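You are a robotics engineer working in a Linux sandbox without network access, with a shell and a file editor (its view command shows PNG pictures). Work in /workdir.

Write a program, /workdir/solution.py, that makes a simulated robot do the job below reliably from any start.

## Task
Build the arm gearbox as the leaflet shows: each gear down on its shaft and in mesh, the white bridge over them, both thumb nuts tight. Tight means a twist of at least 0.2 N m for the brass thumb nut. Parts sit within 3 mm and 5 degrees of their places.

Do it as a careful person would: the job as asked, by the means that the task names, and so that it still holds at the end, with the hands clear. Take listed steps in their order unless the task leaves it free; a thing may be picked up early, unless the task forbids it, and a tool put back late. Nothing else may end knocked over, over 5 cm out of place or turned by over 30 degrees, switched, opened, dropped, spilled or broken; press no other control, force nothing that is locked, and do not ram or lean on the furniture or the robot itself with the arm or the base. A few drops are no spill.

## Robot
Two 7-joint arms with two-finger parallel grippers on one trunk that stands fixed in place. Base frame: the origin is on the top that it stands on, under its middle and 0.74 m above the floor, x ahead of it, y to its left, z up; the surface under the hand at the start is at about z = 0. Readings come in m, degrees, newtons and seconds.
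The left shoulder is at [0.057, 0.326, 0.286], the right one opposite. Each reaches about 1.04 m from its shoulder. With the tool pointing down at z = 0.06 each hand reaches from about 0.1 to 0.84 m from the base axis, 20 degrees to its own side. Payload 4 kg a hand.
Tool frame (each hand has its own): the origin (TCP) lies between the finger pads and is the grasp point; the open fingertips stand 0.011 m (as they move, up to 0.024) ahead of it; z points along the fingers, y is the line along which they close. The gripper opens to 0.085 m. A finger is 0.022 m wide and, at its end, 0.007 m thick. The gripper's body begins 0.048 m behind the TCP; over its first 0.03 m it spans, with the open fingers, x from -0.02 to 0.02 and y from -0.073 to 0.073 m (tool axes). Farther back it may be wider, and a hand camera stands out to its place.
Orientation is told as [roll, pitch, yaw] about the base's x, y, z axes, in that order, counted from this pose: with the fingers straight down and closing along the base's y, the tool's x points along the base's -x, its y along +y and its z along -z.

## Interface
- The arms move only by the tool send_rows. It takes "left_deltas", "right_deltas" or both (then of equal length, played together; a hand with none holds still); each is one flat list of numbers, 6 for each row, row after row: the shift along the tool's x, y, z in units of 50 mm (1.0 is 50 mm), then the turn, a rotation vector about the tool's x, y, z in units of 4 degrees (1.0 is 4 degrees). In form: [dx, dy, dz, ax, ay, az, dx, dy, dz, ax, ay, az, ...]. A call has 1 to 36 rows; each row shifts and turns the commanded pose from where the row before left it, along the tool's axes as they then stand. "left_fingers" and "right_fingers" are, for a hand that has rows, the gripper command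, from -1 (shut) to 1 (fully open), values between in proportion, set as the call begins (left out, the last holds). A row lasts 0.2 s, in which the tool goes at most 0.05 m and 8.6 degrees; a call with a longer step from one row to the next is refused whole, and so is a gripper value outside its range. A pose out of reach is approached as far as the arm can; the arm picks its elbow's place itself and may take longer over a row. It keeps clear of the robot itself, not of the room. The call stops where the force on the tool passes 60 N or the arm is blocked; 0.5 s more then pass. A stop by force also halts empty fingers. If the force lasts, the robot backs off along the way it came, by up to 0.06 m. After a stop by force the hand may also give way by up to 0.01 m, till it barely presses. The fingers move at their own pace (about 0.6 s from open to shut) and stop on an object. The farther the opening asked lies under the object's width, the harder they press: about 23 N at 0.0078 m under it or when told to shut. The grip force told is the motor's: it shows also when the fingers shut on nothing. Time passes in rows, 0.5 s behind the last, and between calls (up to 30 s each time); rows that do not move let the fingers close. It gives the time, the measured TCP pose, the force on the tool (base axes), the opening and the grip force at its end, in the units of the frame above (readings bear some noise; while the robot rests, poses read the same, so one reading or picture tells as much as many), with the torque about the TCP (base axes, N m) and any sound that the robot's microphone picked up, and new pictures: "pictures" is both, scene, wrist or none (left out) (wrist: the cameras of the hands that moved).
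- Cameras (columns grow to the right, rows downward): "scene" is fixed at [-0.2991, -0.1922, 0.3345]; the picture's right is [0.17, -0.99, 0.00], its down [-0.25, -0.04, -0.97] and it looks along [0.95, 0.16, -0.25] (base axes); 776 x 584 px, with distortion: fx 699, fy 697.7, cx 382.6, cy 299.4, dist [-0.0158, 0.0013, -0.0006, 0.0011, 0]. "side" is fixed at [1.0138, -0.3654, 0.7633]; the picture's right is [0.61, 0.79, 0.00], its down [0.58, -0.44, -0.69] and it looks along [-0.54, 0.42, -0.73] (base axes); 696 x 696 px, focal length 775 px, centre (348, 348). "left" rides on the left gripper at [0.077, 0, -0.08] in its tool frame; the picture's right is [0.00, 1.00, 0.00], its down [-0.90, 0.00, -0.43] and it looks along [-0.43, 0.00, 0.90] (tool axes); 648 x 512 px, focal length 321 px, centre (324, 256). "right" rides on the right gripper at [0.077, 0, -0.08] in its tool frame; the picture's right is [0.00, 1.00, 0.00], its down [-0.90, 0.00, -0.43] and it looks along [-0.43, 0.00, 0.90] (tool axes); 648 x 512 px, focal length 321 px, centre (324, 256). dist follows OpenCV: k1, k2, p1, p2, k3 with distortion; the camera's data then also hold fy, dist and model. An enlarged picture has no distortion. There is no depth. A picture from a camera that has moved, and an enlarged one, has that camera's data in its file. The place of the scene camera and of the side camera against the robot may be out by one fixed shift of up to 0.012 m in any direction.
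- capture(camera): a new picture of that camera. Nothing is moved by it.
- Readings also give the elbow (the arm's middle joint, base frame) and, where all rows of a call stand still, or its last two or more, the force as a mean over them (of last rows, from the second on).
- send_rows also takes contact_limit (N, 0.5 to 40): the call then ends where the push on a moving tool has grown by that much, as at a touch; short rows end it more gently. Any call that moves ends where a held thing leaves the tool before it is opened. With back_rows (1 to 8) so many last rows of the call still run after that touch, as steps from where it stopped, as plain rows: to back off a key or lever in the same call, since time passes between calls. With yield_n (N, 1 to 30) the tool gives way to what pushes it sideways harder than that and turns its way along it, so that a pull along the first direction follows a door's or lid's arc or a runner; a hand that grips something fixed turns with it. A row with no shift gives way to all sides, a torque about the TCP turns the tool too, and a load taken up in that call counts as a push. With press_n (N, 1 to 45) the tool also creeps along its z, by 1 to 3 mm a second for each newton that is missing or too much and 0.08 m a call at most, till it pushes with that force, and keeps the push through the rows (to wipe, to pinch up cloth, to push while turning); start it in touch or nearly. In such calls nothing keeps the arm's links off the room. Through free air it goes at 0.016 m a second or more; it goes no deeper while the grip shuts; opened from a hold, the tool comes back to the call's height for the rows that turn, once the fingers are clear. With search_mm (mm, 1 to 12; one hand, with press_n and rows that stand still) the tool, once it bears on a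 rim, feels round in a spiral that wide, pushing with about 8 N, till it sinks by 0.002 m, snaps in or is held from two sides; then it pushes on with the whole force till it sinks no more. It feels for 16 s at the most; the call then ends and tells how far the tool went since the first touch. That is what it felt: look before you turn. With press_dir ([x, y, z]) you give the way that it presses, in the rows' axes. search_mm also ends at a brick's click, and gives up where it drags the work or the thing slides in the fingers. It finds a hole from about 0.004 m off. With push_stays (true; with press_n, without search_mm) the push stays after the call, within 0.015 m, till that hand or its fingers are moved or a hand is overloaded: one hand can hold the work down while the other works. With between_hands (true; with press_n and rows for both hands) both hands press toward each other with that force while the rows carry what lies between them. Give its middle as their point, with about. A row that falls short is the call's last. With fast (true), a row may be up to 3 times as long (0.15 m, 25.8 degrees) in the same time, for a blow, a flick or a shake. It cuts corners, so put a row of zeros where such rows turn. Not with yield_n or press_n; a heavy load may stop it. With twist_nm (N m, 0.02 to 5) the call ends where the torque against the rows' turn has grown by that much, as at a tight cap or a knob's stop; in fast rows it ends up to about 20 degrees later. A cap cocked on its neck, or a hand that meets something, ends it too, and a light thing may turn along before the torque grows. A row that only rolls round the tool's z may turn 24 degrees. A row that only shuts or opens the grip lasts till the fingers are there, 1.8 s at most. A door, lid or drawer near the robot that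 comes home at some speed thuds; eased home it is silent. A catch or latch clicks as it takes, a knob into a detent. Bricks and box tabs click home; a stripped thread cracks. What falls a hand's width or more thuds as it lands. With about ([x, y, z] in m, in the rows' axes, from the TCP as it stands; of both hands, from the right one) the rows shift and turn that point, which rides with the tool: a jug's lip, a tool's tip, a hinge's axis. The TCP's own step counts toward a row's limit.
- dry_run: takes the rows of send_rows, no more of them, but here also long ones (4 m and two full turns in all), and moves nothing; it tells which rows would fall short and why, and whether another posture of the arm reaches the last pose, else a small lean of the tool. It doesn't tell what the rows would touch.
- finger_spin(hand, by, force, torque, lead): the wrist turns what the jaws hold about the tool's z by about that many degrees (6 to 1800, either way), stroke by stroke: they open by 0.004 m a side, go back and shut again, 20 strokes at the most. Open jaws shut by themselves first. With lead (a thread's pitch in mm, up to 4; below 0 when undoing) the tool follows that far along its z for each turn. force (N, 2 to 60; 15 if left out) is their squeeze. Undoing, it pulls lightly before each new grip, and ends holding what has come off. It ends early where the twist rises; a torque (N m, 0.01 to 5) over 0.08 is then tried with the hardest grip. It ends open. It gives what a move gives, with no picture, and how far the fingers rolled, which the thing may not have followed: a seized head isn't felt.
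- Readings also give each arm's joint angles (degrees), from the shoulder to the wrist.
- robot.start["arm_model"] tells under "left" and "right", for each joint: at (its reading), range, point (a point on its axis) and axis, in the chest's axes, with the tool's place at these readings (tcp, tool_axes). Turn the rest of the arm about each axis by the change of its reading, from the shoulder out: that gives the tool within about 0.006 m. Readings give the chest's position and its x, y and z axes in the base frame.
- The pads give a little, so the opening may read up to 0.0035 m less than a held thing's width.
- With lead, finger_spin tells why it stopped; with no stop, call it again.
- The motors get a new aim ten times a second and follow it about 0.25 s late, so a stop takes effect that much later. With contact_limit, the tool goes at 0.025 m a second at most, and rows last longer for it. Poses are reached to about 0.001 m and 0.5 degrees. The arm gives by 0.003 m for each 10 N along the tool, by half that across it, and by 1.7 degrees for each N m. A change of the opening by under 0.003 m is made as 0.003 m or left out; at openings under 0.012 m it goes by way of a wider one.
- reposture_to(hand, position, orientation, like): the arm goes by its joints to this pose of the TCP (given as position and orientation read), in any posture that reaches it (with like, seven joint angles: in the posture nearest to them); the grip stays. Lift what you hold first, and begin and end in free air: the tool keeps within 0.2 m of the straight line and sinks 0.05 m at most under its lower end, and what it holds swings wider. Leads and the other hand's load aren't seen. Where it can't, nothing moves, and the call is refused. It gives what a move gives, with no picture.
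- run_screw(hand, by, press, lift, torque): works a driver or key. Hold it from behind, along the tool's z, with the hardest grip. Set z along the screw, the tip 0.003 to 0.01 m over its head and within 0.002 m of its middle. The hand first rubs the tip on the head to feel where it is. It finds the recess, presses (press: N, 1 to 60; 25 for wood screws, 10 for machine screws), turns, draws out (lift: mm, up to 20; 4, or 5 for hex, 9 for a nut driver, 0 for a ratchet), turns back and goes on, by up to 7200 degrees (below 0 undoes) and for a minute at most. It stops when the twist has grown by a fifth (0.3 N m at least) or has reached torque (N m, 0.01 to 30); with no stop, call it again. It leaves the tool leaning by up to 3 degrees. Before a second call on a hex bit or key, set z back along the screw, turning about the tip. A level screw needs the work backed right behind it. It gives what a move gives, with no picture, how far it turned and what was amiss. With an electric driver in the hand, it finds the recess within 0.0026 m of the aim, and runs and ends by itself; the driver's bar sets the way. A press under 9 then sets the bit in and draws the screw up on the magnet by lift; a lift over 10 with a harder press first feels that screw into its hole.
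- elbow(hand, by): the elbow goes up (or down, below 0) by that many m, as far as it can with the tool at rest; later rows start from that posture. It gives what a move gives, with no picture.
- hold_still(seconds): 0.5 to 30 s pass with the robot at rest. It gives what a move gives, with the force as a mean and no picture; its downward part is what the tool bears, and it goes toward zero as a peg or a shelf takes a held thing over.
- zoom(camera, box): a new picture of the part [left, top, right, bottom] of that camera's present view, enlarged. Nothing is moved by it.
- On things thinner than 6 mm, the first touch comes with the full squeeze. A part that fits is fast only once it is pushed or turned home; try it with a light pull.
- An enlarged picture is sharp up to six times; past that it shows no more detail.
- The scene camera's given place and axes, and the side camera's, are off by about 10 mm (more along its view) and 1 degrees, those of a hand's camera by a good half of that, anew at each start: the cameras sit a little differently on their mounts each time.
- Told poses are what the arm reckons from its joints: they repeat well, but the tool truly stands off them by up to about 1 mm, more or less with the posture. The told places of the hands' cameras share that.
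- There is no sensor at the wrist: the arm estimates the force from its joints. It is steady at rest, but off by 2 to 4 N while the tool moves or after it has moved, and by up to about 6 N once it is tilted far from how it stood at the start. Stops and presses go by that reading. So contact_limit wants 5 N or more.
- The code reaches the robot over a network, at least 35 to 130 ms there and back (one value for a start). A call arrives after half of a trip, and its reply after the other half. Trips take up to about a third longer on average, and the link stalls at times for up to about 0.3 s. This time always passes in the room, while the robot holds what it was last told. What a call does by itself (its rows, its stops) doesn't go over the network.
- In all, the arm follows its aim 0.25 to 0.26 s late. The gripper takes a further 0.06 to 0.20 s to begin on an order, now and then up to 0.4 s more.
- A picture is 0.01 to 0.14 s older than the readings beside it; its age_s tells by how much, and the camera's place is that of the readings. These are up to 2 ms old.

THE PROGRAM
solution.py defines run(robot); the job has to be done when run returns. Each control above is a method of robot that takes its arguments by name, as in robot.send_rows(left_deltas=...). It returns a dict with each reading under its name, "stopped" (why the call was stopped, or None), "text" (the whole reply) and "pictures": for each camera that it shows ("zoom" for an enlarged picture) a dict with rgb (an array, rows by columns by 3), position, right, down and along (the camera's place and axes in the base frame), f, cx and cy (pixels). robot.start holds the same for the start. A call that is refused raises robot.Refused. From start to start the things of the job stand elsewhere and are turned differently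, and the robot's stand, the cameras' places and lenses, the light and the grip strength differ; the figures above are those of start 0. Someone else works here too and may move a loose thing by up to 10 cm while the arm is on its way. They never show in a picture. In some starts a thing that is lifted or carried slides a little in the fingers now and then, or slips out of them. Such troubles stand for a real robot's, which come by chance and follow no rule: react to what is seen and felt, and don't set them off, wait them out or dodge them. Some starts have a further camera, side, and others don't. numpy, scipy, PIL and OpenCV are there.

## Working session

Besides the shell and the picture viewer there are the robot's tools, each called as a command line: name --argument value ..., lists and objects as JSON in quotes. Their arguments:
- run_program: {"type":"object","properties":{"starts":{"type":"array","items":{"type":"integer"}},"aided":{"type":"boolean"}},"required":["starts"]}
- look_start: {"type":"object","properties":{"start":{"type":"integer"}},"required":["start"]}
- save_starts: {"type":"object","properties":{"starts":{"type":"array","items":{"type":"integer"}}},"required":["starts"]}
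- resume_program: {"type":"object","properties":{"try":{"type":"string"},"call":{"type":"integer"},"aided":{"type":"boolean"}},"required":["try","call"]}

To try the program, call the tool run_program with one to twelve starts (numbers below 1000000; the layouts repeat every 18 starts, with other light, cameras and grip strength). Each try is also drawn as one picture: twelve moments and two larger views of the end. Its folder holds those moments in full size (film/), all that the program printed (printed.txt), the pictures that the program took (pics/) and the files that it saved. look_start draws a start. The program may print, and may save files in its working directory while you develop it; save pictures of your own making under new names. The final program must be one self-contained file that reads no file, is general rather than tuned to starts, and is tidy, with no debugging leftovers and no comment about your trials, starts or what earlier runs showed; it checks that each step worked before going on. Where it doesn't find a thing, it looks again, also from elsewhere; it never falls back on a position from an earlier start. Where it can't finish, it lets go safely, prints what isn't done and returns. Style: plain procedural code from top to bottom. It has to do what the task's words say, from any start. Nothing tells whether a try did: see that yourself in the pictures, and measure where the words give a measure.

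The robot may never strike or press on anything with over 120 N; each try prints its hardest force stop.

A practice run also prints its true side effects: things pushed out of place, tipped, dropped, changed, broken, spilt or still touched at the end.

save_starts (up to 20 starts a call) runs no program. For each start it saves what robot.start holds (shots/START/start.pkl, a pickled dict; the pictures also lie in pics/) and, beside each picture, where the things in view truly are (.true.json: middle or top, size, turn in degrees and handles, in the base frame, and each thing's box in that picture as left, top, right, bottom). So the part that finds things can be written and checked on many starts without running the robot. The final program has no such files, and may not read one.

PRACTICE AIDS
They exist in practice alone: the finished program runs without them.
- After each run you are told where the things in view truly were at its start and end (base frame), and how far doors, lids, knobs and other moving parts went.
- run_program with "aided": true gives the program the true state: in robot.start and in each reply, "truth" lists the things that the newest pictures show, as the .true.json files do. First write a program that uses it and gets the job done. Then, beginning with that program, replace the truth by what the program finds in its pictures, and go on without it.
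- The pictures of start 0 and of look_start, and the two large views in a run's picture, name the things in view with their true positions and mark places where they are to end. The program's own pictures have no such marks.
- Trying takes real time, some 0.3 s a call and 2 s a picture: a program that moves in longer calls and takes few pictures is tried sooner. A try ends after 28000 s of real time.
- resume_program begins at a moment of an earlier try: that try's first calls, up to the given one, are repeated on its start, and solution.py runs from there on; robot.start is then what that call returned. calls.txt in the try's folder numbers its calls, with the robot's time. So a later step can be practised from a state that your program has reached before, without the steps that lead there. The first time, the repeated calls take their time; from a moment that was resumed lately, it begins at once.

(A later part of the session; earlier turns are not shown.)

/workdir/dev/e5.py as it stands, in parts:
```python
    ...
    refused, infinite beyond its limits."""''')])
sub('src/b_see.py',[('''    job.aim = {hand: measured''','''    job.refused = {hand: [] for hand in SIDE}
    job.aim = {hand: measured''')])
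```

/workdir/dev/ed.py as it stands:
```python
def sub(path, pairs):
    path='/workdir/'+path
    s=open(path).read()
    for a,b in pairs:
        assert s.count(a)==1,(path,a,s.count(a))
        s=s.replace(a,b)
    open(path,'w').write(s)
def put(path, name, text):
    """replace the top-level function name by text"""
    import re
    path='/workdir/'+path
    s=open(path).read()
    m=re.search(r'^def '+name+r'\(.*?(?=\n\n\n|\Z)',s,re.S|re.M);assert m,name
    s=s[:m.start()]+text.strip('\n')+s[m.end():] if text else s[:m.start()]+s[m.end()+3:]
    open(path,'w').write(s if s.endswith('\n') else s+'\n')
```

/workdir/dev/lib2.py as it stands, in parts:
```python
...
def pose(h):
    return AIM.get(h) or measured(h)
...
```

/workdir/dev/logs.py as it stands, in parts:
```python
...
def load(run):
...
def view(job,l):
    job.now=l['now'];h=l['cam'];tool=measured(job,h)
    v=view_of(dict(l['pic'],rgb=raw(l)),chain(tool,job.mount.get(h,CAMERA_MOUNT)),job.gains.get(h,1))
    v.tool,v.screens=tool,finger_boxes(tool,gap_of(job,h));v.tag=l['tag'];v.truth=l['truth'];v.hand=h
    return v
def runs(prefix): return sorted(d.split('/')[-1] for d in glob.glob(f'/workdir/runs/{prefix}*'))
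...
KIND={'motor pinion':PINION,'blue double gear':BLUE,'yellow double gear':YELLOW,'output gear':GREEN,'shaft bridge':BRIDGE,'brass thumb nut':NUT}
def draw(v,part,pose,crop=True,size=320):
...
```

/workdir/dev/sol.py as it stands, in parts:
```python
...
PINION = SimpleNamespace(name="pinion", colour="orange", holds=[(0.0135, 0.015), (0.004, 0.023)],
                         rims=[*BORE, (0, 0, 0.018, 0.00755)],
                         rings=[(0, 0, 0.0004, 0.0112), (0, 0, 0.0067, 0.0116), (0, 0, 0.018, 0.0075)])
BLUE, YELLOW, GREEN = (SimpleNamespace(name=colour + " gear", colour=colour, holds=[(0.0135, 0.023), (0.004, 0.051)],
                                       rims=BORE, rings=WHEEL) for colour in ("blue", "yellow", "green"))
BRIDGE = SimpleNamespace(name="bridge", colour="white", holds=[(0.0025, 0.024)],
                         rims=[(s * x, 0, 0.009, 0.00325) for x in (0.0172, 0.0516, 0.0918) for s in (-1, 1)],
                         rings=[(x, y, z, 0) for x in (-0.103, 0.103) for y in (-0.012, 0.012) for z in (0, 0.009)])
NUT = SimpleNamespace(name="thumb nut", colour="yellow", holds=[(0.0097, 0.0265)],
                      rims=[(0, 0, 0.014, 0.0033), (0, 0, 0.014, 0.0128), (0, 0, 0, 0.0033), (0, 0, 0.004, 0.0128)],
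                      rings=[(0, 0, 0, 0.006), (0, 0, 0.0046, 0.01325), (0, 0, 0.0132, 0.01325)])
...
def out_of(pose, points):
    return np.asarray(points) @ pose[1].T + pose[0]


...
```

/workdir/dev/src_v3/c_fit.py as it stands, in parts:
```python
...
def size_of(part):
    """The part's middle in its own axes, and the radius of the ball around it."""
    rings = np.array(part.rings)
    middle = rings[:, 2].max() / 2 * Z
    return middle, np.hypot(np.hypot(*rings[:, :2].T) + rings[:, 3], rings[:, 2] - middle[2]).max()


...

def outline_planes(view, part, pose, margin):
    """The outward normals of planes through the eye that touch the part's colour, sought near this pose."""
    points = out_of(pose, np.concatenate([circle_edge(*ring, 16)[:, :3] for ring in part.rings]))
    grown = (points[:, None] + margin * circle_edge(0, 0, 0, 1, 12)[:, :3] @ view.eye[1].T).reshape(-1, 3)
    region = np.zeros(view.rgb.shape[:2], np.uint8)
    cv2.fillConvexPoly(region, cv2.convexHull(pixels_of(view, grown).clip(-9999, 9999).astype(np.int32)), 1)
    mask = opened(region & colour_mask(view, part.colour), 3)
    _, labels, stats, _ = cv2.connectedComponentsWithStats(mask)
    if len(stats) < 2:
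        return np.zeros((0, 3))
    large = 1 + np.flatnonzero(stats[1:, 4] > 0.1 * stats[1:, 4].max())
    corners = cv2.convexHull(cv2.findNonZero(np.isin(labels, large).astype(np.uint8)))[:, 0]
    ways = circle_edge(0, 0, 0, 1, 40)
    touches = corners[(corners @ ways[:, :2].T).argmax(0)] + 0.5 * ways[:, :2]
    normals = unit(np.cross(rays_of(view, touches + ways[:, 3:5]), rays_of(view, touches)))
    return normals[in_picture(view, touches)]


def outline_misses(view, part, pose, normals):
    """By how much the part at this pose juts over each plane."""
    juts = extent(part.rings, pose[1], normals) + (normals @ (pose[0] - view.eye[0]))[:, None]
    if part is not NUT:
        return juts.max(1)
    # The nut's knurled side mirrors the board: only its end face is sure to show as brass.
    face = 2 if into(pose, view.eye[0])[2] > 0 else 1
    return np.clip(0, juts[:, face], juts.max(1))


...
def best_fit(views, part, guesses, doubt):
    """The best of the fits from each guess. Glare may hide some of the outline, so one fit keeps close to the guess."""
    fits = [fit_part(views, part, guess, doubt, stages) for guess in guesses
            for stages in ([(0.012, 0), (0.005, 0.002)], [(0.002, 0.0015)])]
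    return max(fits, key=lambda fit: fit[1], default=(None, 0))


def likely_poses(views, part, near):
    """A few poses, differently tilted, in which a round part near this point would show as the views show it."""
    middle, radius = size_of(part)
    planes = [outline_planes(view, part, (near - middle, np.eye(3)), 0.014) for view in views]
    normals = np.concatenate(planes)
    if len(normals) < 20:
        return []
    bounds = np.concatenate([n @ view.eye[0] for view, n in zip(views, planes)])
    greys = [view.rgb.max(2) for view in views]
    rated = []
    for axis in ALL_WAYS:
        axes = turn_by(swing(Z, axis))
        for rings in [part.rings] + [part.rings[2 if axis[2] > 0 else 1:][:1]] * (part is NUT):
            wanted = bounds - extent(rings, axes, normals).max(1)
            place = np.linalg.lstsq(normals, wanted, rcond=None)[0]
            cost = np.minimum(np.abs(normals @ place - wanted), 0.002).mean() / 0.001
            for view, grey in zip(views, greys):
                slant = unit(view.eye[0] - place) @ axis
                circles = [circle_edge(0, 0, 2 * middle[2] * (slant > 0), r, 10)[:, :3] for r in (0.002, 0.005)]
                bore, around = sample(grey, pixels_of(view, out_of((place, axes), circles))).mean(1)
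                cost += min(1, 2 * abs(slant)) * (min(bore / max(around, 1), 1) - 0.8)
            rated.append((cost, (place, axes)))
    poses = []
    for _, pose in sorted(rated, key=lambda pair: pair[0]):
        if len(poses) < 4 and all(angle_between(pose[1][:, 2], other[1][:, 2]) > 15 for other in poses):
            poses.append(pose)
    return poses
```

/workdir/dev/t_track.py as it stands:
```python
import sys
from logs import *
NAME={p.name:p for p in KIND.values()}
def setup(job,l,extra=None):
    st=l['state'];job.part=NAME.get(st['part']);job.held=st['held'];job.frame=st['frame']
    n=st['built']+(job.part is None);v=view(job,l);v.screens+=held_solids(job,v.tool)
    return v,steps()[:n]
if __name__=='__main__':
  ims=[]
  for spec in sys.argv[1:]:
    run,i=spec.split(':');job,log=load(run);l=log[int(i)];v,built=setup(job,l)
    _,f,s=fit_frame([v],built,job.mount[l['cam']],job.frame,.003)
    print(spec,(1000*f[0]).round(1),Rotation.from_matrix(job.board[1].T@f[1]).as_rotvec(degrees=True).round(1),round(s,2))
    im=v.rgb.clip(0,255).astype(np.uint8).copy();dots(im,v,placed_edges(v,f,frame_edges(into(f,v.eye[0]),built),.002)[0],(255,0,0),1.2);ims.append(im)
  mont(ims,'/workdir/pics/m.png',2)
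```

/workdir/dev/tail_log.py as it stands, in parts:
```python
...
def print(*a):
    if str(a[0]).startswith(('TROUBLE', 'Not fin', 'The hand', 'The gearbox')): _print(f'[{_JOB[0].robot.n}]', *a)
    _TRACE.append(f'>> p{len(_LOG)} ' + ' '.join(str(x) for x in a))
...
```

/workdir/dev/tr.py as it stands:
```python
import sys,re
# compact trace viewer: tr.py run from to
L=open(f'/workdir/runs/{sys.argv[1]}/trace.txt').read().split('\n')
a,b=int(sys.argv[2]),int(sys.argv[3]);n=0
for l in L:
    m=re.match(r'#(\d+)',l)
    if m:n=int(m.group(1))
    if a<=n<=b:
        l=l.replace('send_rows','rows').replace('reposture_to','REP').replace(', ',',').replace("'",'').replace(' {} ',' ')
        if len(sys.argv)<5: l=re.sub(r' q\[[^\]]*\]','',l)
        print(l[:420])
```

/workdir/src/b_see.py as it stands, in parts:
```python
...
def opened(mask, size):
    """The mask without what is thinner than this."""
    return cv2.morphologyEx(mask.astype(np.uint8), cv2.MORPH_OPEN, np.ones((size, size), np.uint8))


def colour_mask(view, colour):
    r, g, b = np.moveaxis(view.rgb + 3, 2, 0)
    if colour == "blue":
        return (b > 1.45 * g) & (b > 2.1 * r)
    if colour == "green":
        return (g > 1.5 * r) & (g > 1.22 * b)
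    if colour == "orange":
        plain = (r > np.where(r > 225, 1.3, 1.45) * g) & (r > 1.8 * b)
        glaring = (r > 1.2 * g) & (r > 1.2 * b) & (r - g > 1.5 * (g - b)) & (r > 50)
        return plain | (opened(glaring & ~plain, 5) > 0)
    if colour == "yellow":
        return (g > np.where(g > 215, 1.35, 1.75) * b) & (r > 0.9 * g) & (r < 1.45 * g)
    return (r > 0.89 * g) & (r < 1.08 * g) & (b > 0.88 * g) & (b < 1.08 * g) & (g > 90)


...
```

```bash
cd /workdir && grep '^>>' runs/038_start64/trace.txt | awk 'f||/DROP thumb nut frame/{f=1;print}' | head -40; cd dev; python3 tr.py 038_start64 1240 1275 | cut -c1-220
```

```text
>> p171 TROUBLE == DROP thumb nut frame [ 0.07 -0.07]
>> p176 thumb nut at [ 0.7083 -0.0937  0.0274], tilted 85 (0.79)
>> p177 thumb nut before the fingers: off by [ 0.2 -0.4 -5. ] mm (0.47)
>> p177 TROUBLE the thumb nut is not where it was seen
>> p182 thumb nut at [ 0.708  -0.1112  0.0288], tilted 96 (0.71)
>> p183 thumb nut before the fingers: off by [ 0.6 -0.4 -5.2] mm (0.51)
>> p183 TROUBLE the thumb nut is not where it was seen
>> p188 thumb nut at [ 0.7082 -0.1107  0.0304], tilted 95 (0.67)
>> p189 thumb nut before the fingers: off by [ 0.5 -0.6 -7.1] mm (0.53)
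>> p189 TROUBLE the thumb nut is not where it was seen
>> p194 thumb nut at [ 0.708  -0.1109  0.0298], tilted 95 (0.86)
>> p195 thumb nut before the fingers: off by [ 0.6 -0.6 -7.2] mm (0.48)
>> p195 TROUBLE the thumb nut is not where it was seen
>> p200 thumb nut at [ 0.7079 -0.1109  0.0297], tilted 95 (0.86)
>> p201 thumb nut before the fingers: off by [ 0.6 -0.5 -6.2] mm (0.49)
>> p201 TROUBLE the thumb nut is not where it was seen
>> p206 thumb nut at [ 0.708  -0.0935  0.0271], tilted 85 (0.80)
>> p207 thumb nut before the fingers: off by [ 0.2 -0.4 -4.7] mm (0.53)
>> p207 TROUBLE the thumb nut is not where it was seen
>> p212 thumb nut at [ 0.7084 -0.1108  0.0293], tilted 96 (0.86)
>> p213 thumb nut before the fingers: off by [ 0.4 -0.5 -5.4] mm (0.53)
>> p213 TROUBLE the thumb nut is not where it was seen
>> p218 thumb nut at [ 0.7077 -0.1108  0.0277], tilted 82 (0.68)
>> p219 thumb nut before the fingers: off by [-0.1  0.7 -5.4] mm (0.62)
>> p220 thumb nut in the fingers: slid [ 0.  -0.1 -1.6] mm, turned [ 0.2 -9.   0.9] (0.92)
>> p225 thumb nut at [0.5799 0.0995 0.0095], tilted 0 (0.97)
>> p226 thumb nut before the fingers: off by [0.4 0.6 0. ] mm (0.92)
>> p227 thumb nut in the fingers: slid [-0.8  0.  -0.3] mm, turned [ 0.4 -0.4  0. ] (0.93)
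>> p228 frame moved [0.  0.1 0. ] mm, -0.0 (0.75)
>> p229 thumb nut in the fingers: slid [ 0.2  0.  -0.2] mm, turned [-0.1  0.2 -0. ] (0.93)
>> p229 thumb nut held at [-0.2 -0.1  6.3]
>> p229 thumb nut held at [-0.2 -0.1  6.3]
>> p230 frame moved [-0.3 -0.2  0. ] mm, 0.0 (0.86)
>> p231 thumb nut inspected: [0.3 0.1 5.8] mm (0.82)
>> p231 The thumb nut is in place.
>> p235 thumb nut at [ 0.5927 -0.3484  0.0136], tilted 179 (0.97)
>> p236 thumb nut before the fingers: off by [ 0.4 -0.1  0. ] mm (0.95)
>> p237 thumb nut in the fingers: slid [ 0.8  0.1 -0.2] mm, turned [ 0.2 -0.1 -0. ] (0.91)
>> p238 thumb nut in the fingers: slid [-0.1  0.   0.1] mm, turned [ 0. -0. -0.] (0.94)
>> p243 thumb nut at [0.5986 0.0993 0.0234], tilted 180 (0.97)
#1240 p316 t=2432.0 rows right {contact_limit: 6.0} at [0.5947,0.1025,0.0367] [0.1,-9.6,-18.8] F[1.3,-0.1,2.0] T[-0.06,0.59,0.02] gap 0.0464 0.0 
#1241 p316 t=2433.6 rows right {right_fingers: -1.0} at [0.5948,0.1023,0.0369] [0.3,-10.0,-18.9] F[-0.1,-0.1,0.7] T[-0.02,0.38,-0.12] gap 0.0268 42.7 
#1242 p316 t=2434.7 rows right at [0.5944,0.1017,0.0617] [0.3,-9.9,-18.9] F[0.9,-0.2,-1.9] T[0.03,0.35,-0.21] gap 0.0268 42.8 
#1243 p316 t=2437.0 rows right at [0.5792,0.1066,0.1798] [0.2,-9.9,-18.9] F[0.1,0.3,-0.1] T[-0.16,0.26,-0.17] gap 0.0268 43.2 
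>> p317 thumb nut in the fingers: slid [-0.2  0.1 -0.8] mm,turned [ 0.5 -0.3 -0.1] (0.94)
>> p318 thumb nut in the fingers: slid [-0.1  0.   0.1] mm,turned [-0.1 -0.   0. ] (0.94)
#1248 p318 t=2454.1 REP right at [0.5252,0.0991,0.1796] [-0.1,33.7,-179.9] F[0.5,0.4,1.0] T[-0.11,0.43,-0.22] gap 0.0268 42.8 
#1251 p319 t=2461.2 rows right at [0.5793,0.1002,0.0815] [0.0,33.5,-179.9] F[1.0,0.3,-0.3] T[-0.27,0.44,-0.23] gap 0.0268 43.0 
#1252 p319 t=2465.3 rows right {contact_limit: 6.0} at [0.5803,0.1003,0.0421] [0.1,33.5,-179.9] F[1.1,0.9,2.2] T[-0.3,0.48,-0.13] gap 0.0268 42.8 ["stopped in row 15 (right hand): the force on the tool changed by as much
#1253 p319 t=2466.6 rows right {right_fingers: -0.08705882352941186} at [0.5803,0.1003,0.042] [0.1,33.5,-179.9] F[0.9,0.9,2.0] T[-0.3,0.49,-0.14] gap 0.0388 0.0 
#1254 p319 t=2468.7 rows right at [0.558,0.0997,0.0747] [0.1,33.5,-179.9] F[2.3,0.0,0.3] T[0.0,0.6,-0.25] gap 0.0388 0.0 
#1255 p319 t=2470.5 rows right at [0.5582,0.0991,0.1797] [0.0,33.5,-179.9] F[2.3,-0.2,-0.3] T[0.05,0.5,-0.17] gap 0.0388 0.0 
#1256 p319 t=2472.2 rows right {right_fingers: 1.0} at [0.5585,0.0995,0.1795] [0.1,33.5,-179.9] F[1.2,0.0,0.4] T[0.05,0.35,-0.18] gap 0.0852 0.0 
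#1257 p319 t=2476.7 REP right at [0.4876,0.1096,0.18] [0.1,-0.1,-140.9] F[1.3,-0.2,-1.4] T[0.01,0.54,-0.1] gap 0.0852 0.0 
#1262 p321 t=2481.9 REP right at [0.576,0.0006,0.1797] [0.0,-0.1,-141.0] F[0.7,1.5,-0.3] T[-0.32,0.52,-0.11] gap 0.0852 0.0 
>> p323 thumb nut at [0.5992 0.1002 0.0231],tilted 180 (0.97)
#1267 p323 t=2494.6 REP right at [0.5793,0.1054,0.1797] [0.2,-9.8,-15.2] F[1.6,-0.7,-0.7] T[0.03,0.47,-0.17] gap 0.0852 0.0 
#1268 p323 t=2496.2 rows right {right_fingers: 0.09411764705882342} at [0.5891,0.1037,0.076] [0.3,-9.8,-15.3] F[0.9,-0.6,0.9] T[-0.01,0.38,-0.16] gap 0.0464 0.1 
>> p324 thumb nut before the fingers: off by [0.6 0.3 0.1] mm (0.92)
#1271 p324 t=2500.8 rows right {contact_limit: 6.0} at [0.5952,0.1013,0.036] [0.2,-9.7,-15.2] F[0.2,0.0,0.6] T[-0.06,0.29,-0.11] gap 0.0464 0.1 
#1272 p324 t=2502.4 rows right {right_fingers: -1.0} at [0.5956,0.1008,0.0368] [-0.2,-10.0,-15.2] F[0.6,0.6,-0.2] T[-0.13,0.37,-0.18] gap 0.0264 42.8 
#1273 p324 t=2503.5 rows right at [0.5947,0.1012,0.0616] [-0.2,-9.9,-15.2] F[1.7,0.6,-1.7] T[-0.12,0.46,-0.33] gap 0.0264 43.0 
#1274 p324 t=2505.8 rows right at [0.5789,0.1055,0.1809] [-0.2,-9.9,-15.2] F[1.2,-0.7,-0.4] T[-0.06,0.4,-0.17] gap 0.0264 43.1 
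>> p325 thumb nut in the fingers: slid [ 0.2  0.1 -1.1] mm,turned [-0.1 -0.3  0. ] (0.94)
>> p326 thumb nut in the fingers: slid [-0.1 -0.   0.1] mm,turned [-0.1 -0.1  0. ] (0.94)
```

```bash
cd /workdir && grep '^>>' runs/038_start41/trace.txt | awk 'f||/DROP thumb nut frame/{f=1;print}' | cut -c1-140 | head -70
```

```text
>> p215 TROUBLE == DROP thumb nut frame [ 0.1  -0.04]
>> p220 thumb nut at [0.2989 0.1764 0.0137], tilted 180 (0.97)
>> p221 thumb nut before the fingers: off by [0.1 0.3 0.1] mm (0.94)
>> p222 thumb nut in the fingers: slid [0.2 0.1 0.5] mm, turned [ 0.4 -0.4 -0.1] (0.94)
>> p227 thumb nut at [0.2151 0.0984 0.024 ], tilted 180 (0.97)
>> p228 thumb nut before the fingers: off by [ 0.2  0.2 -0. ] mm (0.92)
>> p229 thumb nut in the fingers: slid [ 0.2  0.1 -0.7] mm, turned [-0.1 -0.9  0. ] (0.93)
>> p234 thumb nut at [0.2156 0.0991 0.0238], tilted 180 (0.97)
>> p235 thumb nut before the fingers: off by [ 0.2  0.2 -0. ] mm (0.91)
>> p236 thumb nut in the fingers: slid [-0.   0.1  0.2] mm, turned [-0.  -0.9  0. ] (0.94)
>> p241 thumb nut at [0.2186 0.1004 0.0239], tilted 180 (0.97)
>> p242 thumb nut before the fingers: off by [ 0.   0.1 -0. ] mm (0.92)
>> p243 thumb nut in the fingers: slid [0.8 0.1 0.6] mm, turned [-0.3 -0.6  0.1] (0.94)
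>> p248 thumb nut at [0.2166 0.0993 0.0234], tilted 180 (0.97)
>> p249 thumb nut before the fingers: off by [-0.3  0.4  0. ] mm (0.92)
>> p250 thumb nut in the fingers: slid [-0.   0.1 -0.1] mm, turned [-0.2 -0.4  0. ] (0.94)
>> p255 thumb nut at [0.2167 0.1014 0.024 ], tilted 180 (0.97)
>> p256 thumb nut before the fingers: off by [-0.2  0.3 -0. ] mm (0.95)
>> p257 thumb nut in the fingers: slid [0.4 0.1 0.5] mm, turned [ 0.3 -0.7 -0. ] (0.94)
>> p262 thumb nut at [0.215  0.1009 0.0233], tilted 180 (0.97)
>> p263 thumb nut before the fingers: off by [0.2 0.3 0. ] mm (0.92)
>> p264 thumb nut in the fingers: slid [-0.   0.1 -0.8] mm, turned [-0.1 -0.2  0. ] (0.92)
>> p264 TROUBLE the right hand did not get there (stopped (right hand): the held thing left the tool; the commanded pose is now the measured
>> p269 thumb nut at [0.2408 0.1227 0.0098], tilted 0 (0.97)
>> p270 thumb nut before the fingers: off by [0.2 0.5 0. ] mm (0.95)
>> p271 thumb nut in the fingers: slid [-0.2  0.  -0.1] mm, turned [ 0.6 -0.2  0. ] (0.93)
>> p272 frame moved [-0.1 -0.4  0. ] mm, 0.0 (0.86)
>> p273 thumb nut in the fingers: slid [-0.1  0.   0. ] mm, turned [-0.  -0.3 -0. ] (0.94)
>> p273 thumb nut held at [-0.1  0.2  5.6]
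>> p273 thumb nut held at [-0.1  0.2  5.6]
>> p274 frame moved [-0.4  0.1  0. ] mm, 0.1 (0.90)
>> p275 thumb nut inspected: [0.3 0.3 5.5] mm (0.92)
>> p275 The thumb nut is in place.
>> p279 thumb nut at [ 0.7078 -0.0178  0.0232], tilted 180 (0.97)
>> p280 thumb nut before the fingers: off by [ 0.7 -0.2  0.1] mm (0.94)
>> p281 thumb nut in the fingers: slid [ 0.5  0.2 -0.9] mm, turned [ 0.6 -0.7 -0.1] (0.94)
>> p282 thumb nut in the fingers: slid [ 0. -0. -0.] mm, turned [-0.1  0.   0. ] (0.94)
>> p294 thumb nut at [ 0.7132 -0.1097  0.0319], tilted 93 (0.74)
>> p295 thumb nut before the fingers: off by [ 0.7 -0.3 -8.3] mm (0.74)
>> p295 TROUBLE the thumb nut is not where it was seen
>> p300 thumb nut at [ 0.7134 -0.1101  0.0307], tilted 90 (0.62)
>> p301 thumb nut before the fingers: off by [ 0.7  0.1 -7.7] mm (0.92)
>> p301 TROUBLE the thumb nut is not where it was seen
>> p313 thumb nut at [ 0.7132 -0.1102  0.0302], tilted 91 (0.74)
>> p314 thumb nut before the fingers: off by [ 1.2  0.  -7.1] mm (0.92)
>> p314 TROUBLE the thumb nut is not where it was seen
>> p319 thumb nut at [ 0.7129 -0.1095  0.0331], tilted 96 (0.62)
>> p320 thumb nut before the fingers: off by [ 0.6 -0.9 -9.3] mm (0.52)
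>> p320 TROUBLE the thumb nut is not where it was seen
>> p325 thumb nut at [ 0.7133 -0.11    0.0312], tilted 92 (0.74)
>> p326 thumb nut before the fingers: off by [ 0.3 -0.2 -7.7] mm (0.75)
>> p326 TROUBLE the thumb nut is not where it was seen
>> p338 thumb nut at [ 0.7134 -0.1101  0.0312], tilted 90 (0.63)
>> p339 thumb nut before the fingers: off by [ 0.7  0.1 -8.4] mm (0.92)
>> p339 TROUBLE the thumb nut is not where it was seen
>> p351 thumb nut at [ 0.7128 -0.1102  0.0316], tilted 91 (0.61)
>> p352 thumb nut before the fingers: off by [ 0.7 -0.1 -8.7] mm (0.78)
>> p352 TROUBLE the thumb nut is not where it was seen
>> p357 thumb nut at [ 0.713  -0.1101  0.031 ], tilted 91 (0.73)
>> p358 thumb nut before the fingers: off by [ 1.  -0.1 -7.7] mm (0.84)
>> p358 TROUBLE the thumb nut is not where it was seen
>> p363 thumb nut at [ 0.7137 -0.1103  0.0306], tilted 91 (0.62)
>> p364 thumb nut before the fingers: off by [ 0.6  0.  -7.7] mm (0.94)
>> p364 TROUBLE the thumb nut is not where it was seen
>> p369 thumb nut at [ 0.7131 -0.1105  0.0311], tilted 86 (0.62)
>> p370 thumb nut before the fingers: off by [ 0.7  0.6 -8.8] mm (0.77)
>> p370 TROUBLE the thumb nut is not where it was seen
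>> p375 thumb nut at [ 0.7129 -0.1105  0.0315], tilted 87 (0.61)
>> p376 thumb nut before the fingers: off by [ 1.3  0.5 -9.4] mm (0.81)
>> p376 TROUBLE the thumb nut is not where it was seen
```

```bash
cd /workdir/dev && cat t_refit.py | head -40; cat mont.py; cat > t_one.py <<'E'
import sys
from logs import *
PARTS={p.name:p for p in (PINION,BLUE,YELLOW,GREEN,BRIDGE,NUT)}
ims=[]
for a in sys.argv[1:]:
    run,idx=a.split(':');job,L=load(run)
    for i in map(int,idx.split(',')):
        l=L[i-1];f=l['fits'][-1];part=PARTS[f['part']]
        for k in range(f['views']):
            v=view(job,L[i-f['views']+k]);ims.append(draw(v,part,f['pose'],False)[:,:,::-1]);ims[-1]=cv2.resize(ims[-1],(405,320),interpolation=cv2.INTER_AREA)
        print(i,f['part'],f['pose'][0].round(4),f['pose'][1][:,2].round(2),round(f['score'],2))
n=3;ims+=[0*ims[0]]*(-len(ims)%n)
cv2.imwrite('/workdir/pics/m.png',np.vstack([np.hstack(ims[i:i+n]) for i in range(0,len(ims),n)]))
E
python3 t_one.py 038_start41:294,295 038_start64:176,177,194,195
```

```text
import sys
from logs import *
NAME={p.name:p for p in KIND.values()}
for run in sum([runs(p) for p in sys.argv[1:]],[]):
    job,log=load(run);out=[]
    for i,l in enumerate(log):
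        if 'fits' not in l or l['fits'][0]['views']>1: continue
        f=max(l['fits'],key=lambda f:f['score'])
        if f['score']>.85 or len(out)>13: continue
        g=l['fits'][0]['guess'];gs=f.get('guesses') or [x['guess'] for x in l['fits']]
        pose,s=best_fit([view(job,l)],NAME[f['part']],gs,f['doubt'])
        out.append(f"{i} {l['tag'][:4]} {f['part'][:5]} {f['score']:.2f}>{s:.2f} {(1000*into(g,pose[0])).round(1).tolist()} {angle_between(g[1][:,2],pose[1][:,2]):.0f}")
    print(run,'; '.join(out))
import sys
from PIL import Image
def mont(files,out,cols=2,scale=1.0):
    ims=[Image.open(f).convert('RGB') if isinstance(f,str) else Image.fromarray(f) for f in files]
    w=max(i.size[0] for i in ims);h=max(i.size[1] for i in ims)
    rows=(len(ims)+cols-1)//cols
    M=Image.new('RGB',(w*cols,h*rows))
    for i,im in enumerate(ims): M.paste(im,((i%cols)*w,(i//cols)*h))
    if scale!=1: M=M.resize((int(M.size[0]*scale),int(M.size[1]*scale)),Image.LANCZOS)
    M.save(out)
if __name__=='__main__':
    mont(sys.argv[3:],'/workdir/pics/m.png',int(sys.argv[1]),float(sys.argv[2]))
294 thumb nut [ 0.7132 -0.1097  0.0319] [-0.04  1.   -0.05] 0.74
295 thumb nut [ 0.714  -0.11    0.0236] [-0.04  1.   -0.05] 0.74
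176 thumb nut [ 0.7083 -0.0937  0.0274] [-0.02 -1.    0.08] 0.79
177 thumb nut [ 0.7084 -0.0941  0.0223] [-0.02 -1.    0.08] 0.47
194 thumb nut [ 0.708  -0.1109  0.0298] [ 0.01  1.   -0.09] 0.86
195 thumb nut [ 0.7086 -0.1115  0.0225] [ 0.01  1.   -0.09] 0.48
```

View /workdir/pics/m.png

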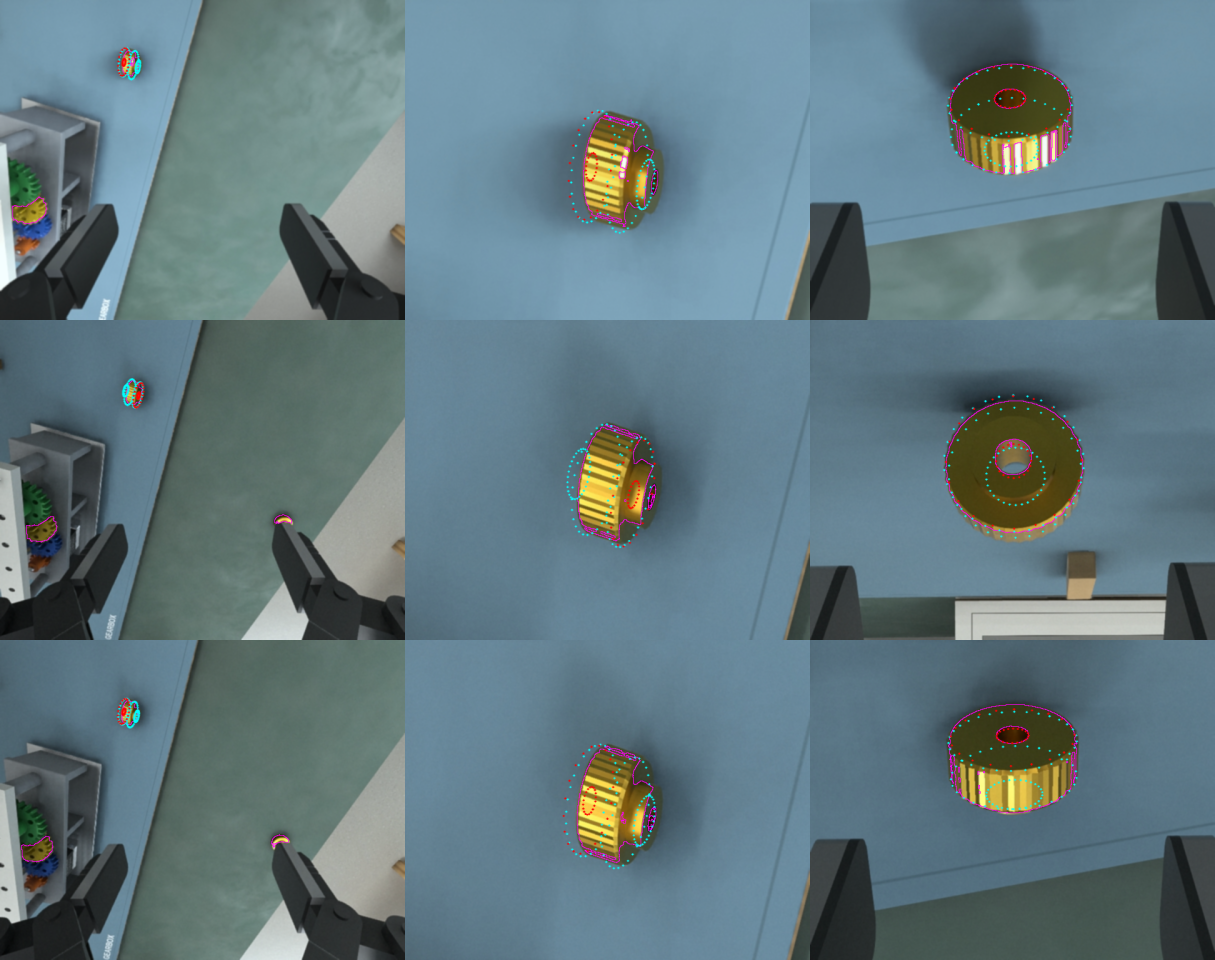

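```bash
cd /workdir/dev && python3 - <<'E'
from ed import *
sub('src/c_fit.py',[("""    if part is not NUT:
        return juts.max(1)
    # The nut's knurled side mirrors the board: only its end face is sure to show as brass.
""","""    if not mirrors(part, pose[1]):
        return juts.max(1)
"""),
("""def outline_misses(""",'''def mirrors(part, axes):
    """The knurled side of a nut that lies flat mirrors the board: only its end face is sure to show as brass."""
    return part is NUT and abs(axes[2, 2]) > 0.7


def outline_misses('''),
("[:1]] * (part is NUT):","[:1]] * int(mirrors(part, axes)):")])
E
sh ../mk.sh; cat > t_ex.py <<'E'
import sys
from logs import *
PARTS={p.name:p for p in (PINION,BLUE,YELLOW,GREEN,BRIDGE,NUT)}
# redo the two-view fits of nuts that were not flat
for run in sum([runs(p) for p in sys.argv[1:]],[]):
    try: job,L=load(run)
    except Exception as e: continue
    n=0
    for i,l in enumerate(L):
        for f in l.get('fits',[]):
            if f['views']==2 and f['part']=='thumb nut' and (abs(f['pose'][1][2,2])<.99 or f['score']<.8) and n<7:
                n+=1
                vs=[view(job,L[i-2]),view(job,l)];part=NUT
                g=likely_poses(vs,part,out_of(f['guess'],size_of(part)[0]))
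                p,s=best_fit(vs,part,g,f['doubt'])
                print(run,i+1,f['pose'][0].round(4),f['pose'][1][:,2].round(2),round(f['score'],2),'->',p and (p[0].round(4),p[1][:,2].round(2)),round(s,2))
E
python3 t_ex.py 038 036 037 | sed 's/array//g'
```

```text
038_start41 287 [ 0.7131 -0.11    0.0307] [-0.04  1.    0.  ] 0.59 -> (([ 0.7134, -0.1104,  0.0245]), ([-0.07,  0.98, -0.18])) 0.53
038_start41 294 [ 0.7132 -0.1097  0.0319] [-0.04  1.   -0.05] 0.74 -> (([ 0.7133, -0.1092,  0.0242]), ([-0.07,  1.  ,  0.  ])) 0.57
038_start41 300 [ 0.7134 -0.1101  0.0307] [-0.06  1.   -0.  ] 0.62 -> (([ 0.7135, -0.1107,  0.0243]), ([-0.08,  0.98, -0.17])) 0.51
038_start41 306 [ 0.7134 -0.1094  0.0331] [-0.04  0.99 -0.11] 0.59 -> (([ 0.7133, -0.1108,  0.0248]), ([-0.08,  0.99, -0.15])) 0.48
038_start41 313 [ 0.7132 -0.1102  0.0302] [-0.08  1.   -0.02] 0.74 -> (([ 0.714 , -0.1093,  0.0233]), ([-0.07,  1.  , -0.  ])) 0.56
038_start41 319 [ 0.7129 -0.1095  0.0331] [-0.02  0.99 -0.11] 0.62 -> (([ 0.713 , -0.1107,  0.0244]), ([-0.07,  0.98, -0.18])) 0.52
038_start41 325 [ 0.7133 -0.11    0.0312] [-0.02  1.   -0.03] 0.74 -> (([ 0.7134, -0.1107,  0.0244]), ([-0.07,  0.99, -0.16])) 0.51
038_start64 176 [ 0.7083 -0.0937  0.0274] [-0.02 -1.    0.08] 0.79 -> (([ 0.7081, -0.1116,  0.0252]), ([-0.  ,  0.99, -0.15])) 0.65
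038_start64 182 [ 0.708  -0.1112  0.0288] [ 0.01  1.   -0.1 ] 0.71 -> (([ 0.708 , -0.1117,  0.0252]), ([-0.01,  0.99, -0.16])) 0.65
038_start64 188 [ 0.7082 -0.1107  0.0304] [ 0.01  1.   -0.09] 0.67 -> (([ 0.7082, -0.1116,  0.0251]), ([-0.01,  0.99, -0.16])) 0.62
038_start64 194 [ 0.708  -0.1109  0.0298] [ 0.01  1.   -0.09] 0.86 -> (([ 0.7079, -0.1107,  0.0236]), ([ 0.,  1., -0.])) 0.66
038_start64 200 [ 0.7079 -0.1109  0.0297] [ 0.01  1.   -0.09] 0.86 -> (([ 0.708 , -0.1114,  0.0249]), ([-0.02,  1.  , -0.09])) 0.62
038_start64 206 [ 0.708  -0.0935  0.0271] [-0.01 -1.    0.08] 0.8 -> (([ 0.708 , -0.1106,  0.0233]), ([ 0.,  1., -0.])) 0.67
038_start64 212 [ 0.7084 -0.1108  0.0293] [ 0.01  0.99 -0.11] 0.86 -> (([ 0.7083, -0.1105,  0.0233]), ([ 0.,  1., -0.])) 0.69
```

```bash
cd /workdir/dev && cat > t_ex2.py <<'E'
import sys
from logs import *
ims=[]
for a in sys.argv[1:]:
    run,idx=a.split(':');job,L=load(run)
    for i in map(int,idx.split(',')):
        f=L[i-1]['fits'][-1];part={p.name:p for p in KIND.values()}[f['part']]
        vs=[view(job,L[i-3]),view(job,L[i-1])]
        g=f['guesses'] if part is BRIDGE else likely_poses(vs,part,out_of(f['guess'],size_of(part)[0]))
        p,s=best_fit(vs,part,g,f['doubt']);print(i,p[0].round(4),p[1][:,2].round(2),round(s,2))
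        ims+=[draw(v,part,p,True,400)[:,:,::-1] for v in vs]
n=4 if len(ims)>2 else 2;ims+=[0*ims[0]]*(-len(ims)%n)
cv2.imwrite('/workdir/pics/m.png',np.vstack([np.hstack(ims[i:i+n]) for i in range(0,len(ims),n)]))
E
python3 t_ex2.py 038_start41:294,300 038_start64:176,194
```

```text
294 [ 0.7133 -0.1092  0.0242] [-0.07  1.    0.  ] 0.57
300 [ 0.7135 -0.1107  0.0243] [-0.08  0.98 -0.17] 0.51
176 [ 0.7081 -0.1116  0.0252] [-0.    0.99 -0.15] 0.65
194 [ 0.7079 -0.1107  0.0236] [ 0.  1. -0.] 0.66
```

View /workdir/pics/m.png

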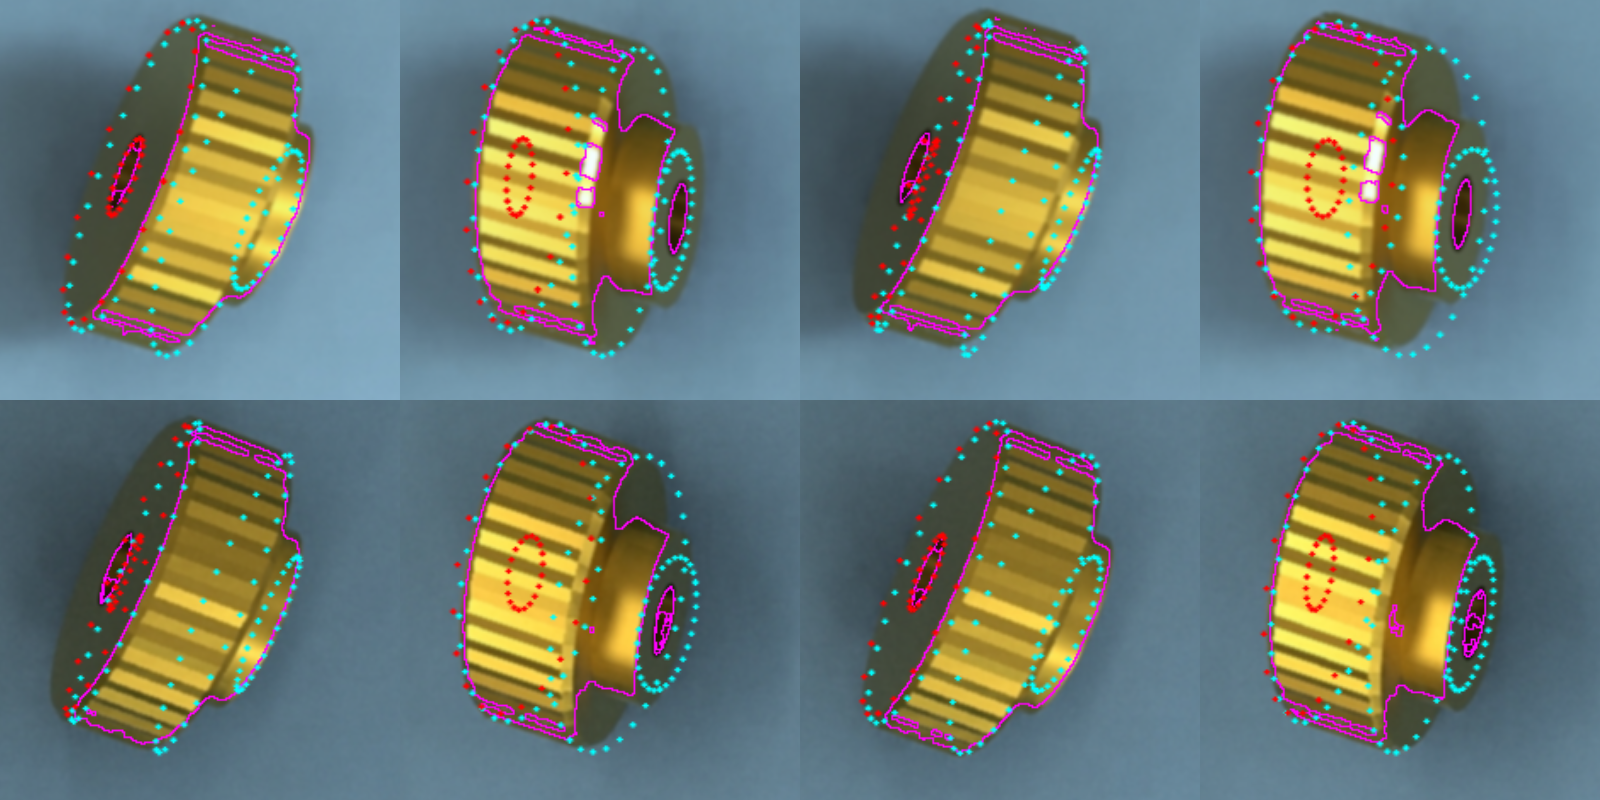

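```bash
cd /workdir/dev && python3 - <<'E'
from ed import *
sub('src/c_fit.py',[('''def mirrors(part, axes):
    """The knurled side of a nut that lies flat mirrors the board: only its end face is sure to show as brass."""
    return part is NUT and abs(axes[2, 2]) > 0.7


''',''),
("""    if not mirrors(part, pose[1]):
        return juts.max(1)
""","""    if part is not NUT or on_its_side(pose[1]):
        return juts.max(1)
    # The nut's knurled side mirrors the board: only its end face is sure to show as brass.
"""),
("int(mirrors(part, axes))","(part is NUT and not on_its_side(axes))"),
("def outline_planes(",'''def on_its_side(axes):
    return abs(axes[2, 2]) < 0.7


def outline_planes('''),
("""    mask = opened(region & colour_mask(view, part.colour), 3)
""","""    mask = colour_mask(view, part.colour)
    if part is NUT and on_its_side(pose[1]):
        mask |= colour_mask(view, "olive")
    mask = opened(region & mask, 3)
""")])
sub('src/b_see.py',[("""    return (r > 0.89 * g)""","""    if colour == "olive":
        return (g > 1.16 * b) & (r > 0.86 * g) & (r < 1.1 * g)
    return (r > 0.89 * g)""")])
E
sh ../mk.sh; python3 t_ex.py 038 036 037 | sed 's/array//g'; python3 - <<'E'
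from logs import *
# how much of wide views is olive
for run in ['038_start41','038_start64','038_start14','029_start1016','029_start1017','029_start1018','029_start1019','029_start1010','029_start1012']:
    job,L=load(run);r=[]
    for l in [l for l in L if l['tag']=='look_around'][:8]:
        v=view(job,l);r.append(round(100*opened(colour_mask(v,'olive'),3).mean(),2))
    print(run,r)
E
```

```text
038_start41 287 [ 0.7131 -0.11    0.0307] [-0.04  1.    0.  ] 0.59 -> (([ 0.7137, -0.1095,  0.0231]), ([-0.07,  1.  ,  0.  ])) 0.76
038_start41 294 [ 0.7132 -0.1097  0.0319] [-0.04  1.   -0.05] 0.74 -> (([ 0.7137, -0.1092,  0.0237]), ([-0.07,  1.  , -0.  ])) 0.86
038_start41 300 [ 0.7134 -0.1101  0.0307] [-0.06  1.   -0.  ] 0.62 -> (([ 0.7138, -0.1094,  0.0231]), ([-0.07,  1.  , -0.  ])) 0.85
038_start41 306 [ 0.7134 -0.1094  0.0331] [-0.04  0.99 -0.11] 0.59 -> (([ 0.7136, -0.1097,  0.0239]), ([-0.07,  1.  , -0.04])) 0.79
038_start41 313 [ 0.7132 -0.1102  0.0302] [-0.08  1.   -0.02] 0.74 -> (([ 0.7137, -0.1095,  0.0231]), ([-0.07,  1.  , -0.  ])) 0.87
038_start41 319 [ 0.7129 -0.1095  0.0331] [-0.02  0.99 -0.11] 0.62 -> (([ 0.7133, -0.1097,  0.023 ]), ([-0.07,  1.  ,  0.  ])) 0.77
038_start41 325 [ 0.7133 -0.11    0.0312] [-0.02  1.   -0.03] 0.74 -> (([ 0.7137, -0.1096,  0.0236]), ([-0.07,  1.  , -0.03])) 0.79
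038_start64 176 [ 0.7083 -0.0937  0.0274] [-0.02 -1.    0.08] 0.79 -> (([ 0.7082, -0.1107,  0.0241]), ([ 0.  ,  1.  , -0.04])) 0.78
038_start64 182 [ 0.708  -0.1112  0.0288] [ 0.01  1.   -0.1 ] 0.71 -> (([ 0.708 , -0.1106,  0.0238]), ([ 0.,  1., -0.])) 0.86
038_start64 188 [ 0.7082 -0.1107  0.0304] [ 0.01  1.   -0.09] 0.67 -> (([ 0.7081, -0.1106,  0.0243]), ([ 0.  ,  1.  , -0.04])) 0.78
038_start64 194 [ 0.708  -0.1109  0.0298] [ 0.01  1.   -0.09] 0.86 -> (([ 0.708 , -0.1108,  0.0238]), ([ 0.  ,  1.  , -0.03])) 0.76
038_start64 200 [ 0.7079 -0.1109  0.0297] [ 0.01  1.   -0.09] 0.86 -> (([ 0.7079, -0.1107,  0.0238]), ([ 0.  ,  1.  , -0.04])) 0.76
038_start64 206 [ 0.708  -0.0935  0.0271] [-0.01 -1.    0.08] 0.8 -> (([ 0.708 , -0.1108,  0.023 ]), ([ 0.,  1., -0.])) 0.76
038_start64 212 [ 0.7084 -0.1108  0.0293] [ 0.01  0.99 -0.11] 0.86 -> (([ 0.7083, -0.1105,  0.0233]), ([ 0.01,  1.  , -0.  ])) 0.84
038_start41 [np.float64(0.33), np.float64(0.68), np.float64(0.0), np.float64(0.35), np.float64(0.24), np.float64(0.54), np.float64(0.6), np.float64(0.1)]
038_start64 [np.float64(0.13), np.float64(0.61), np.float64(0.02), np.float64(0.23), np.float64(0.0), np.float64(0.03), np.float64(0.21), np.float64(0.0)]
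038_start14 [np.float64(0.0), np.float64(0.16), np.float64(0.05), np.float64(0.0), np.float64(0.0), np.float64(0.27), np.float64(0.03), np.float64(0.1)]
029_start1016 [np.float64(0.0), np.float64(0.13), np.float64(0.23), np.float64(0.03), np.float64(0.0), np.float64(0.48), np.float64(0.59), np.float64(0.08)]
029_start1017 [np.float64(0.01), np.float64(0.12), np.float64(0.01), np.float64(0.0), np.float64(0.0), np.float64(0.0), np.float64(0.0), np.float64(0.0)]
029_start1018 [np.float64(0.11), np.float64(0.54), np.float64(0.18), np.float64(0.22), np.float64(0.0), np.float64(0.11), np.float64(0.0), np.float64(0.2)]
029_start1019 [np.float64(0.09), np.float64(0.39), np.float64(0.23), np.float64(0.18), np.float64(0.0), np.float64(0.02), np.float64(0.2), np.float64(0.0)]
029_start1010 [np.float64(0.1), np.float64(0.34), np.float64(0.28), np.float64(0.0), np.float64(0.0), np.float64(0.0), np.float64(0.0), np.float64(0.38)]
029_start1012 [np.float64(0.06), np.float64(0.53), np.float64(0.04), np.float64(0.15), np.float64(0.11), np.float64(0.14), np.float64(0.0), np.float64(0.09)]
```

```bash
cd /workdir/dev && cat t_grasp.py; grep '^>>' ../runs/038_start14/trace.txt | awk 'f||/DROP bridge/{f=1;print}' | cut -c1-140 | head -16; python3 tr.py 038_start14 452 459 | cut -c1-260; ls ../runs/038_start46/pics | sed -n '70,80p'; python3 - <<'E'
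import cv2,glob,numpy as np
a=[cv2.resize(cv2.imread(sorted(glob.glob(f'/workdir/runs/{r}/pics/{i:03d}_*.png'))[0]),(486,384)) for r,i in (('038_start14',110),('038_start14',111),('038_start14',113),('038_start46',73),('038_start46',75),('038_start46',76))]
cv2.imwrite('/workdir/pics/m.png',np.vstack([np.hstack(a[:3]),np.hstack(a[3:])]))
E
```

```text
import sys,time
from t_track import *
# t_grasp.py run:idx  (idx of the examine fit)
for spec in sys.argv[1:]:
    run,i=spec.split(':');job,log=load(run);l=log[int(i)];st=l['state'];f=l['fits'][0];part=NAME[f['part']];pose=laid_flat(f['pose'])
    job.frame=st['frame'];job.built=steps()[:st['built']];job.working=l['cam'];job.part=None
    job.loose=[(NAME[n],q) for n,q in st['loose'] if NAME[n].colour!=part.colour or np.linalg.norm(q[0]-pose[0])>size_of(part)[1]+.003]
    for h in job.hands:
        if h!=job.working: job.aim[h]=parking(h)
    t=time.time()
    try:
        h,tool,w,o=plan_grasp(job,part,pose);F,B=hand_points(o)
        print(spec,part.name,into(job.board,pose[0]).round(3),round(angle_between(pose[1][:,2],Z)),h,tool[0].round(3),'z',tool[1][:,2].round(2),'y',tool[1][:,1].round(2),w,o,'room',round(room_at(tool,F,obstacles(job,h)),4),round(room_at(tool,B,obstacles(job,h)),4),round(time.time()-t,1))
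    except Trouble as e: print(spec,e)
>> p103 TROUBLE == DROP bridge frame [ 0.12 -0.07]
>> p108 bridge at [ 0.2693 -0.06    0.0145], tilted 16 (0.96)
>> p109 bridge before the fingers: off by [ 0.   0.4 -0.3] mm (0.92)
>> p109 TROUBLE the fingers met something on the way to the bridge
>> p114 bridge at [ 0.2691 -0.0599  0.0141], tilted 16 (0.92)
>> p114 TROUBLE no hand can take the bridge where it lies
>> p130 bridge at [ 0.2693 -0.0599  0.0139], tilted 16 (0.88)
>> p130 TROUBLE no hand can take the bridge where it lies
>> p135 bridge at [ 0.2689 -0.06    0.0145], tilted 16 (0.93)
>> p136 bridge before the fingers: off by [ 0.1  0.4 -0.3] mm (0.95)
>> p136 TROUBLE the fingers met something on the way to the bridge
>> p141 bridge at [ 0.269  -0.0597  0.0136], tilted 16 (0.88)
>> p141 TROUBLE no hand can take the bridge where it lies
>> p146 bridge at [ 0.2691 -0.06    0.0141], tilted 16 (0.94)
>> p147 bridge before the fingers: off by [-0.1  0.4 -0.2] mm (0.97)
>> p147 TROUBLE the fingers met something on the way to the bridge
#454 p108 t=775.1 REP right at [0.2352,-0.0254,0.1797] [16.2,0.3,-91.7] F[-0.5,1.1,-0.6] T[-0.24,-0.09,-0.01] gap 0.0852 0.1 
#455 p108 t=776.7 rows right {right_fingers: -0.19999999999999996} at [0.2508,-0.027,0.0785] [16.0,0.6,-91.6] F[-1.4,1.2,0.4] T[-0.2,0.04,0.01] gap 0.0344 0.0 
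>> p109 bridge before the fingers: off by [ 0.   0.4 -0.3] mm (0.92)
#458 p109 t=780.7 rows right {contact_limit: 6.0} at [0.2573,-0.025,0.0566] [16.3,0.7,-91.7] F[-2.0,1.9,0.7] T[-0.42,0.01,-0.01] gap 0.0344 0.1 ["stopped in row 8 (right hand): the force on the tool changed by as much as was asked; the commanded pose now lies 
>> p109 TROUBLE the fingers met something on the way to the bridge
151_zoom.png
154_zoom.json
154_zoom.png
159_zoom.json
159_zoom.png
169_zoom.json
169_zoom.png
173_zoom.json
173_zoom.png
177_right.json
177_right.pngTraceback (most recent call last):
  File "<stdin>", line 2, in <module>
IndexError: list index out of range
```

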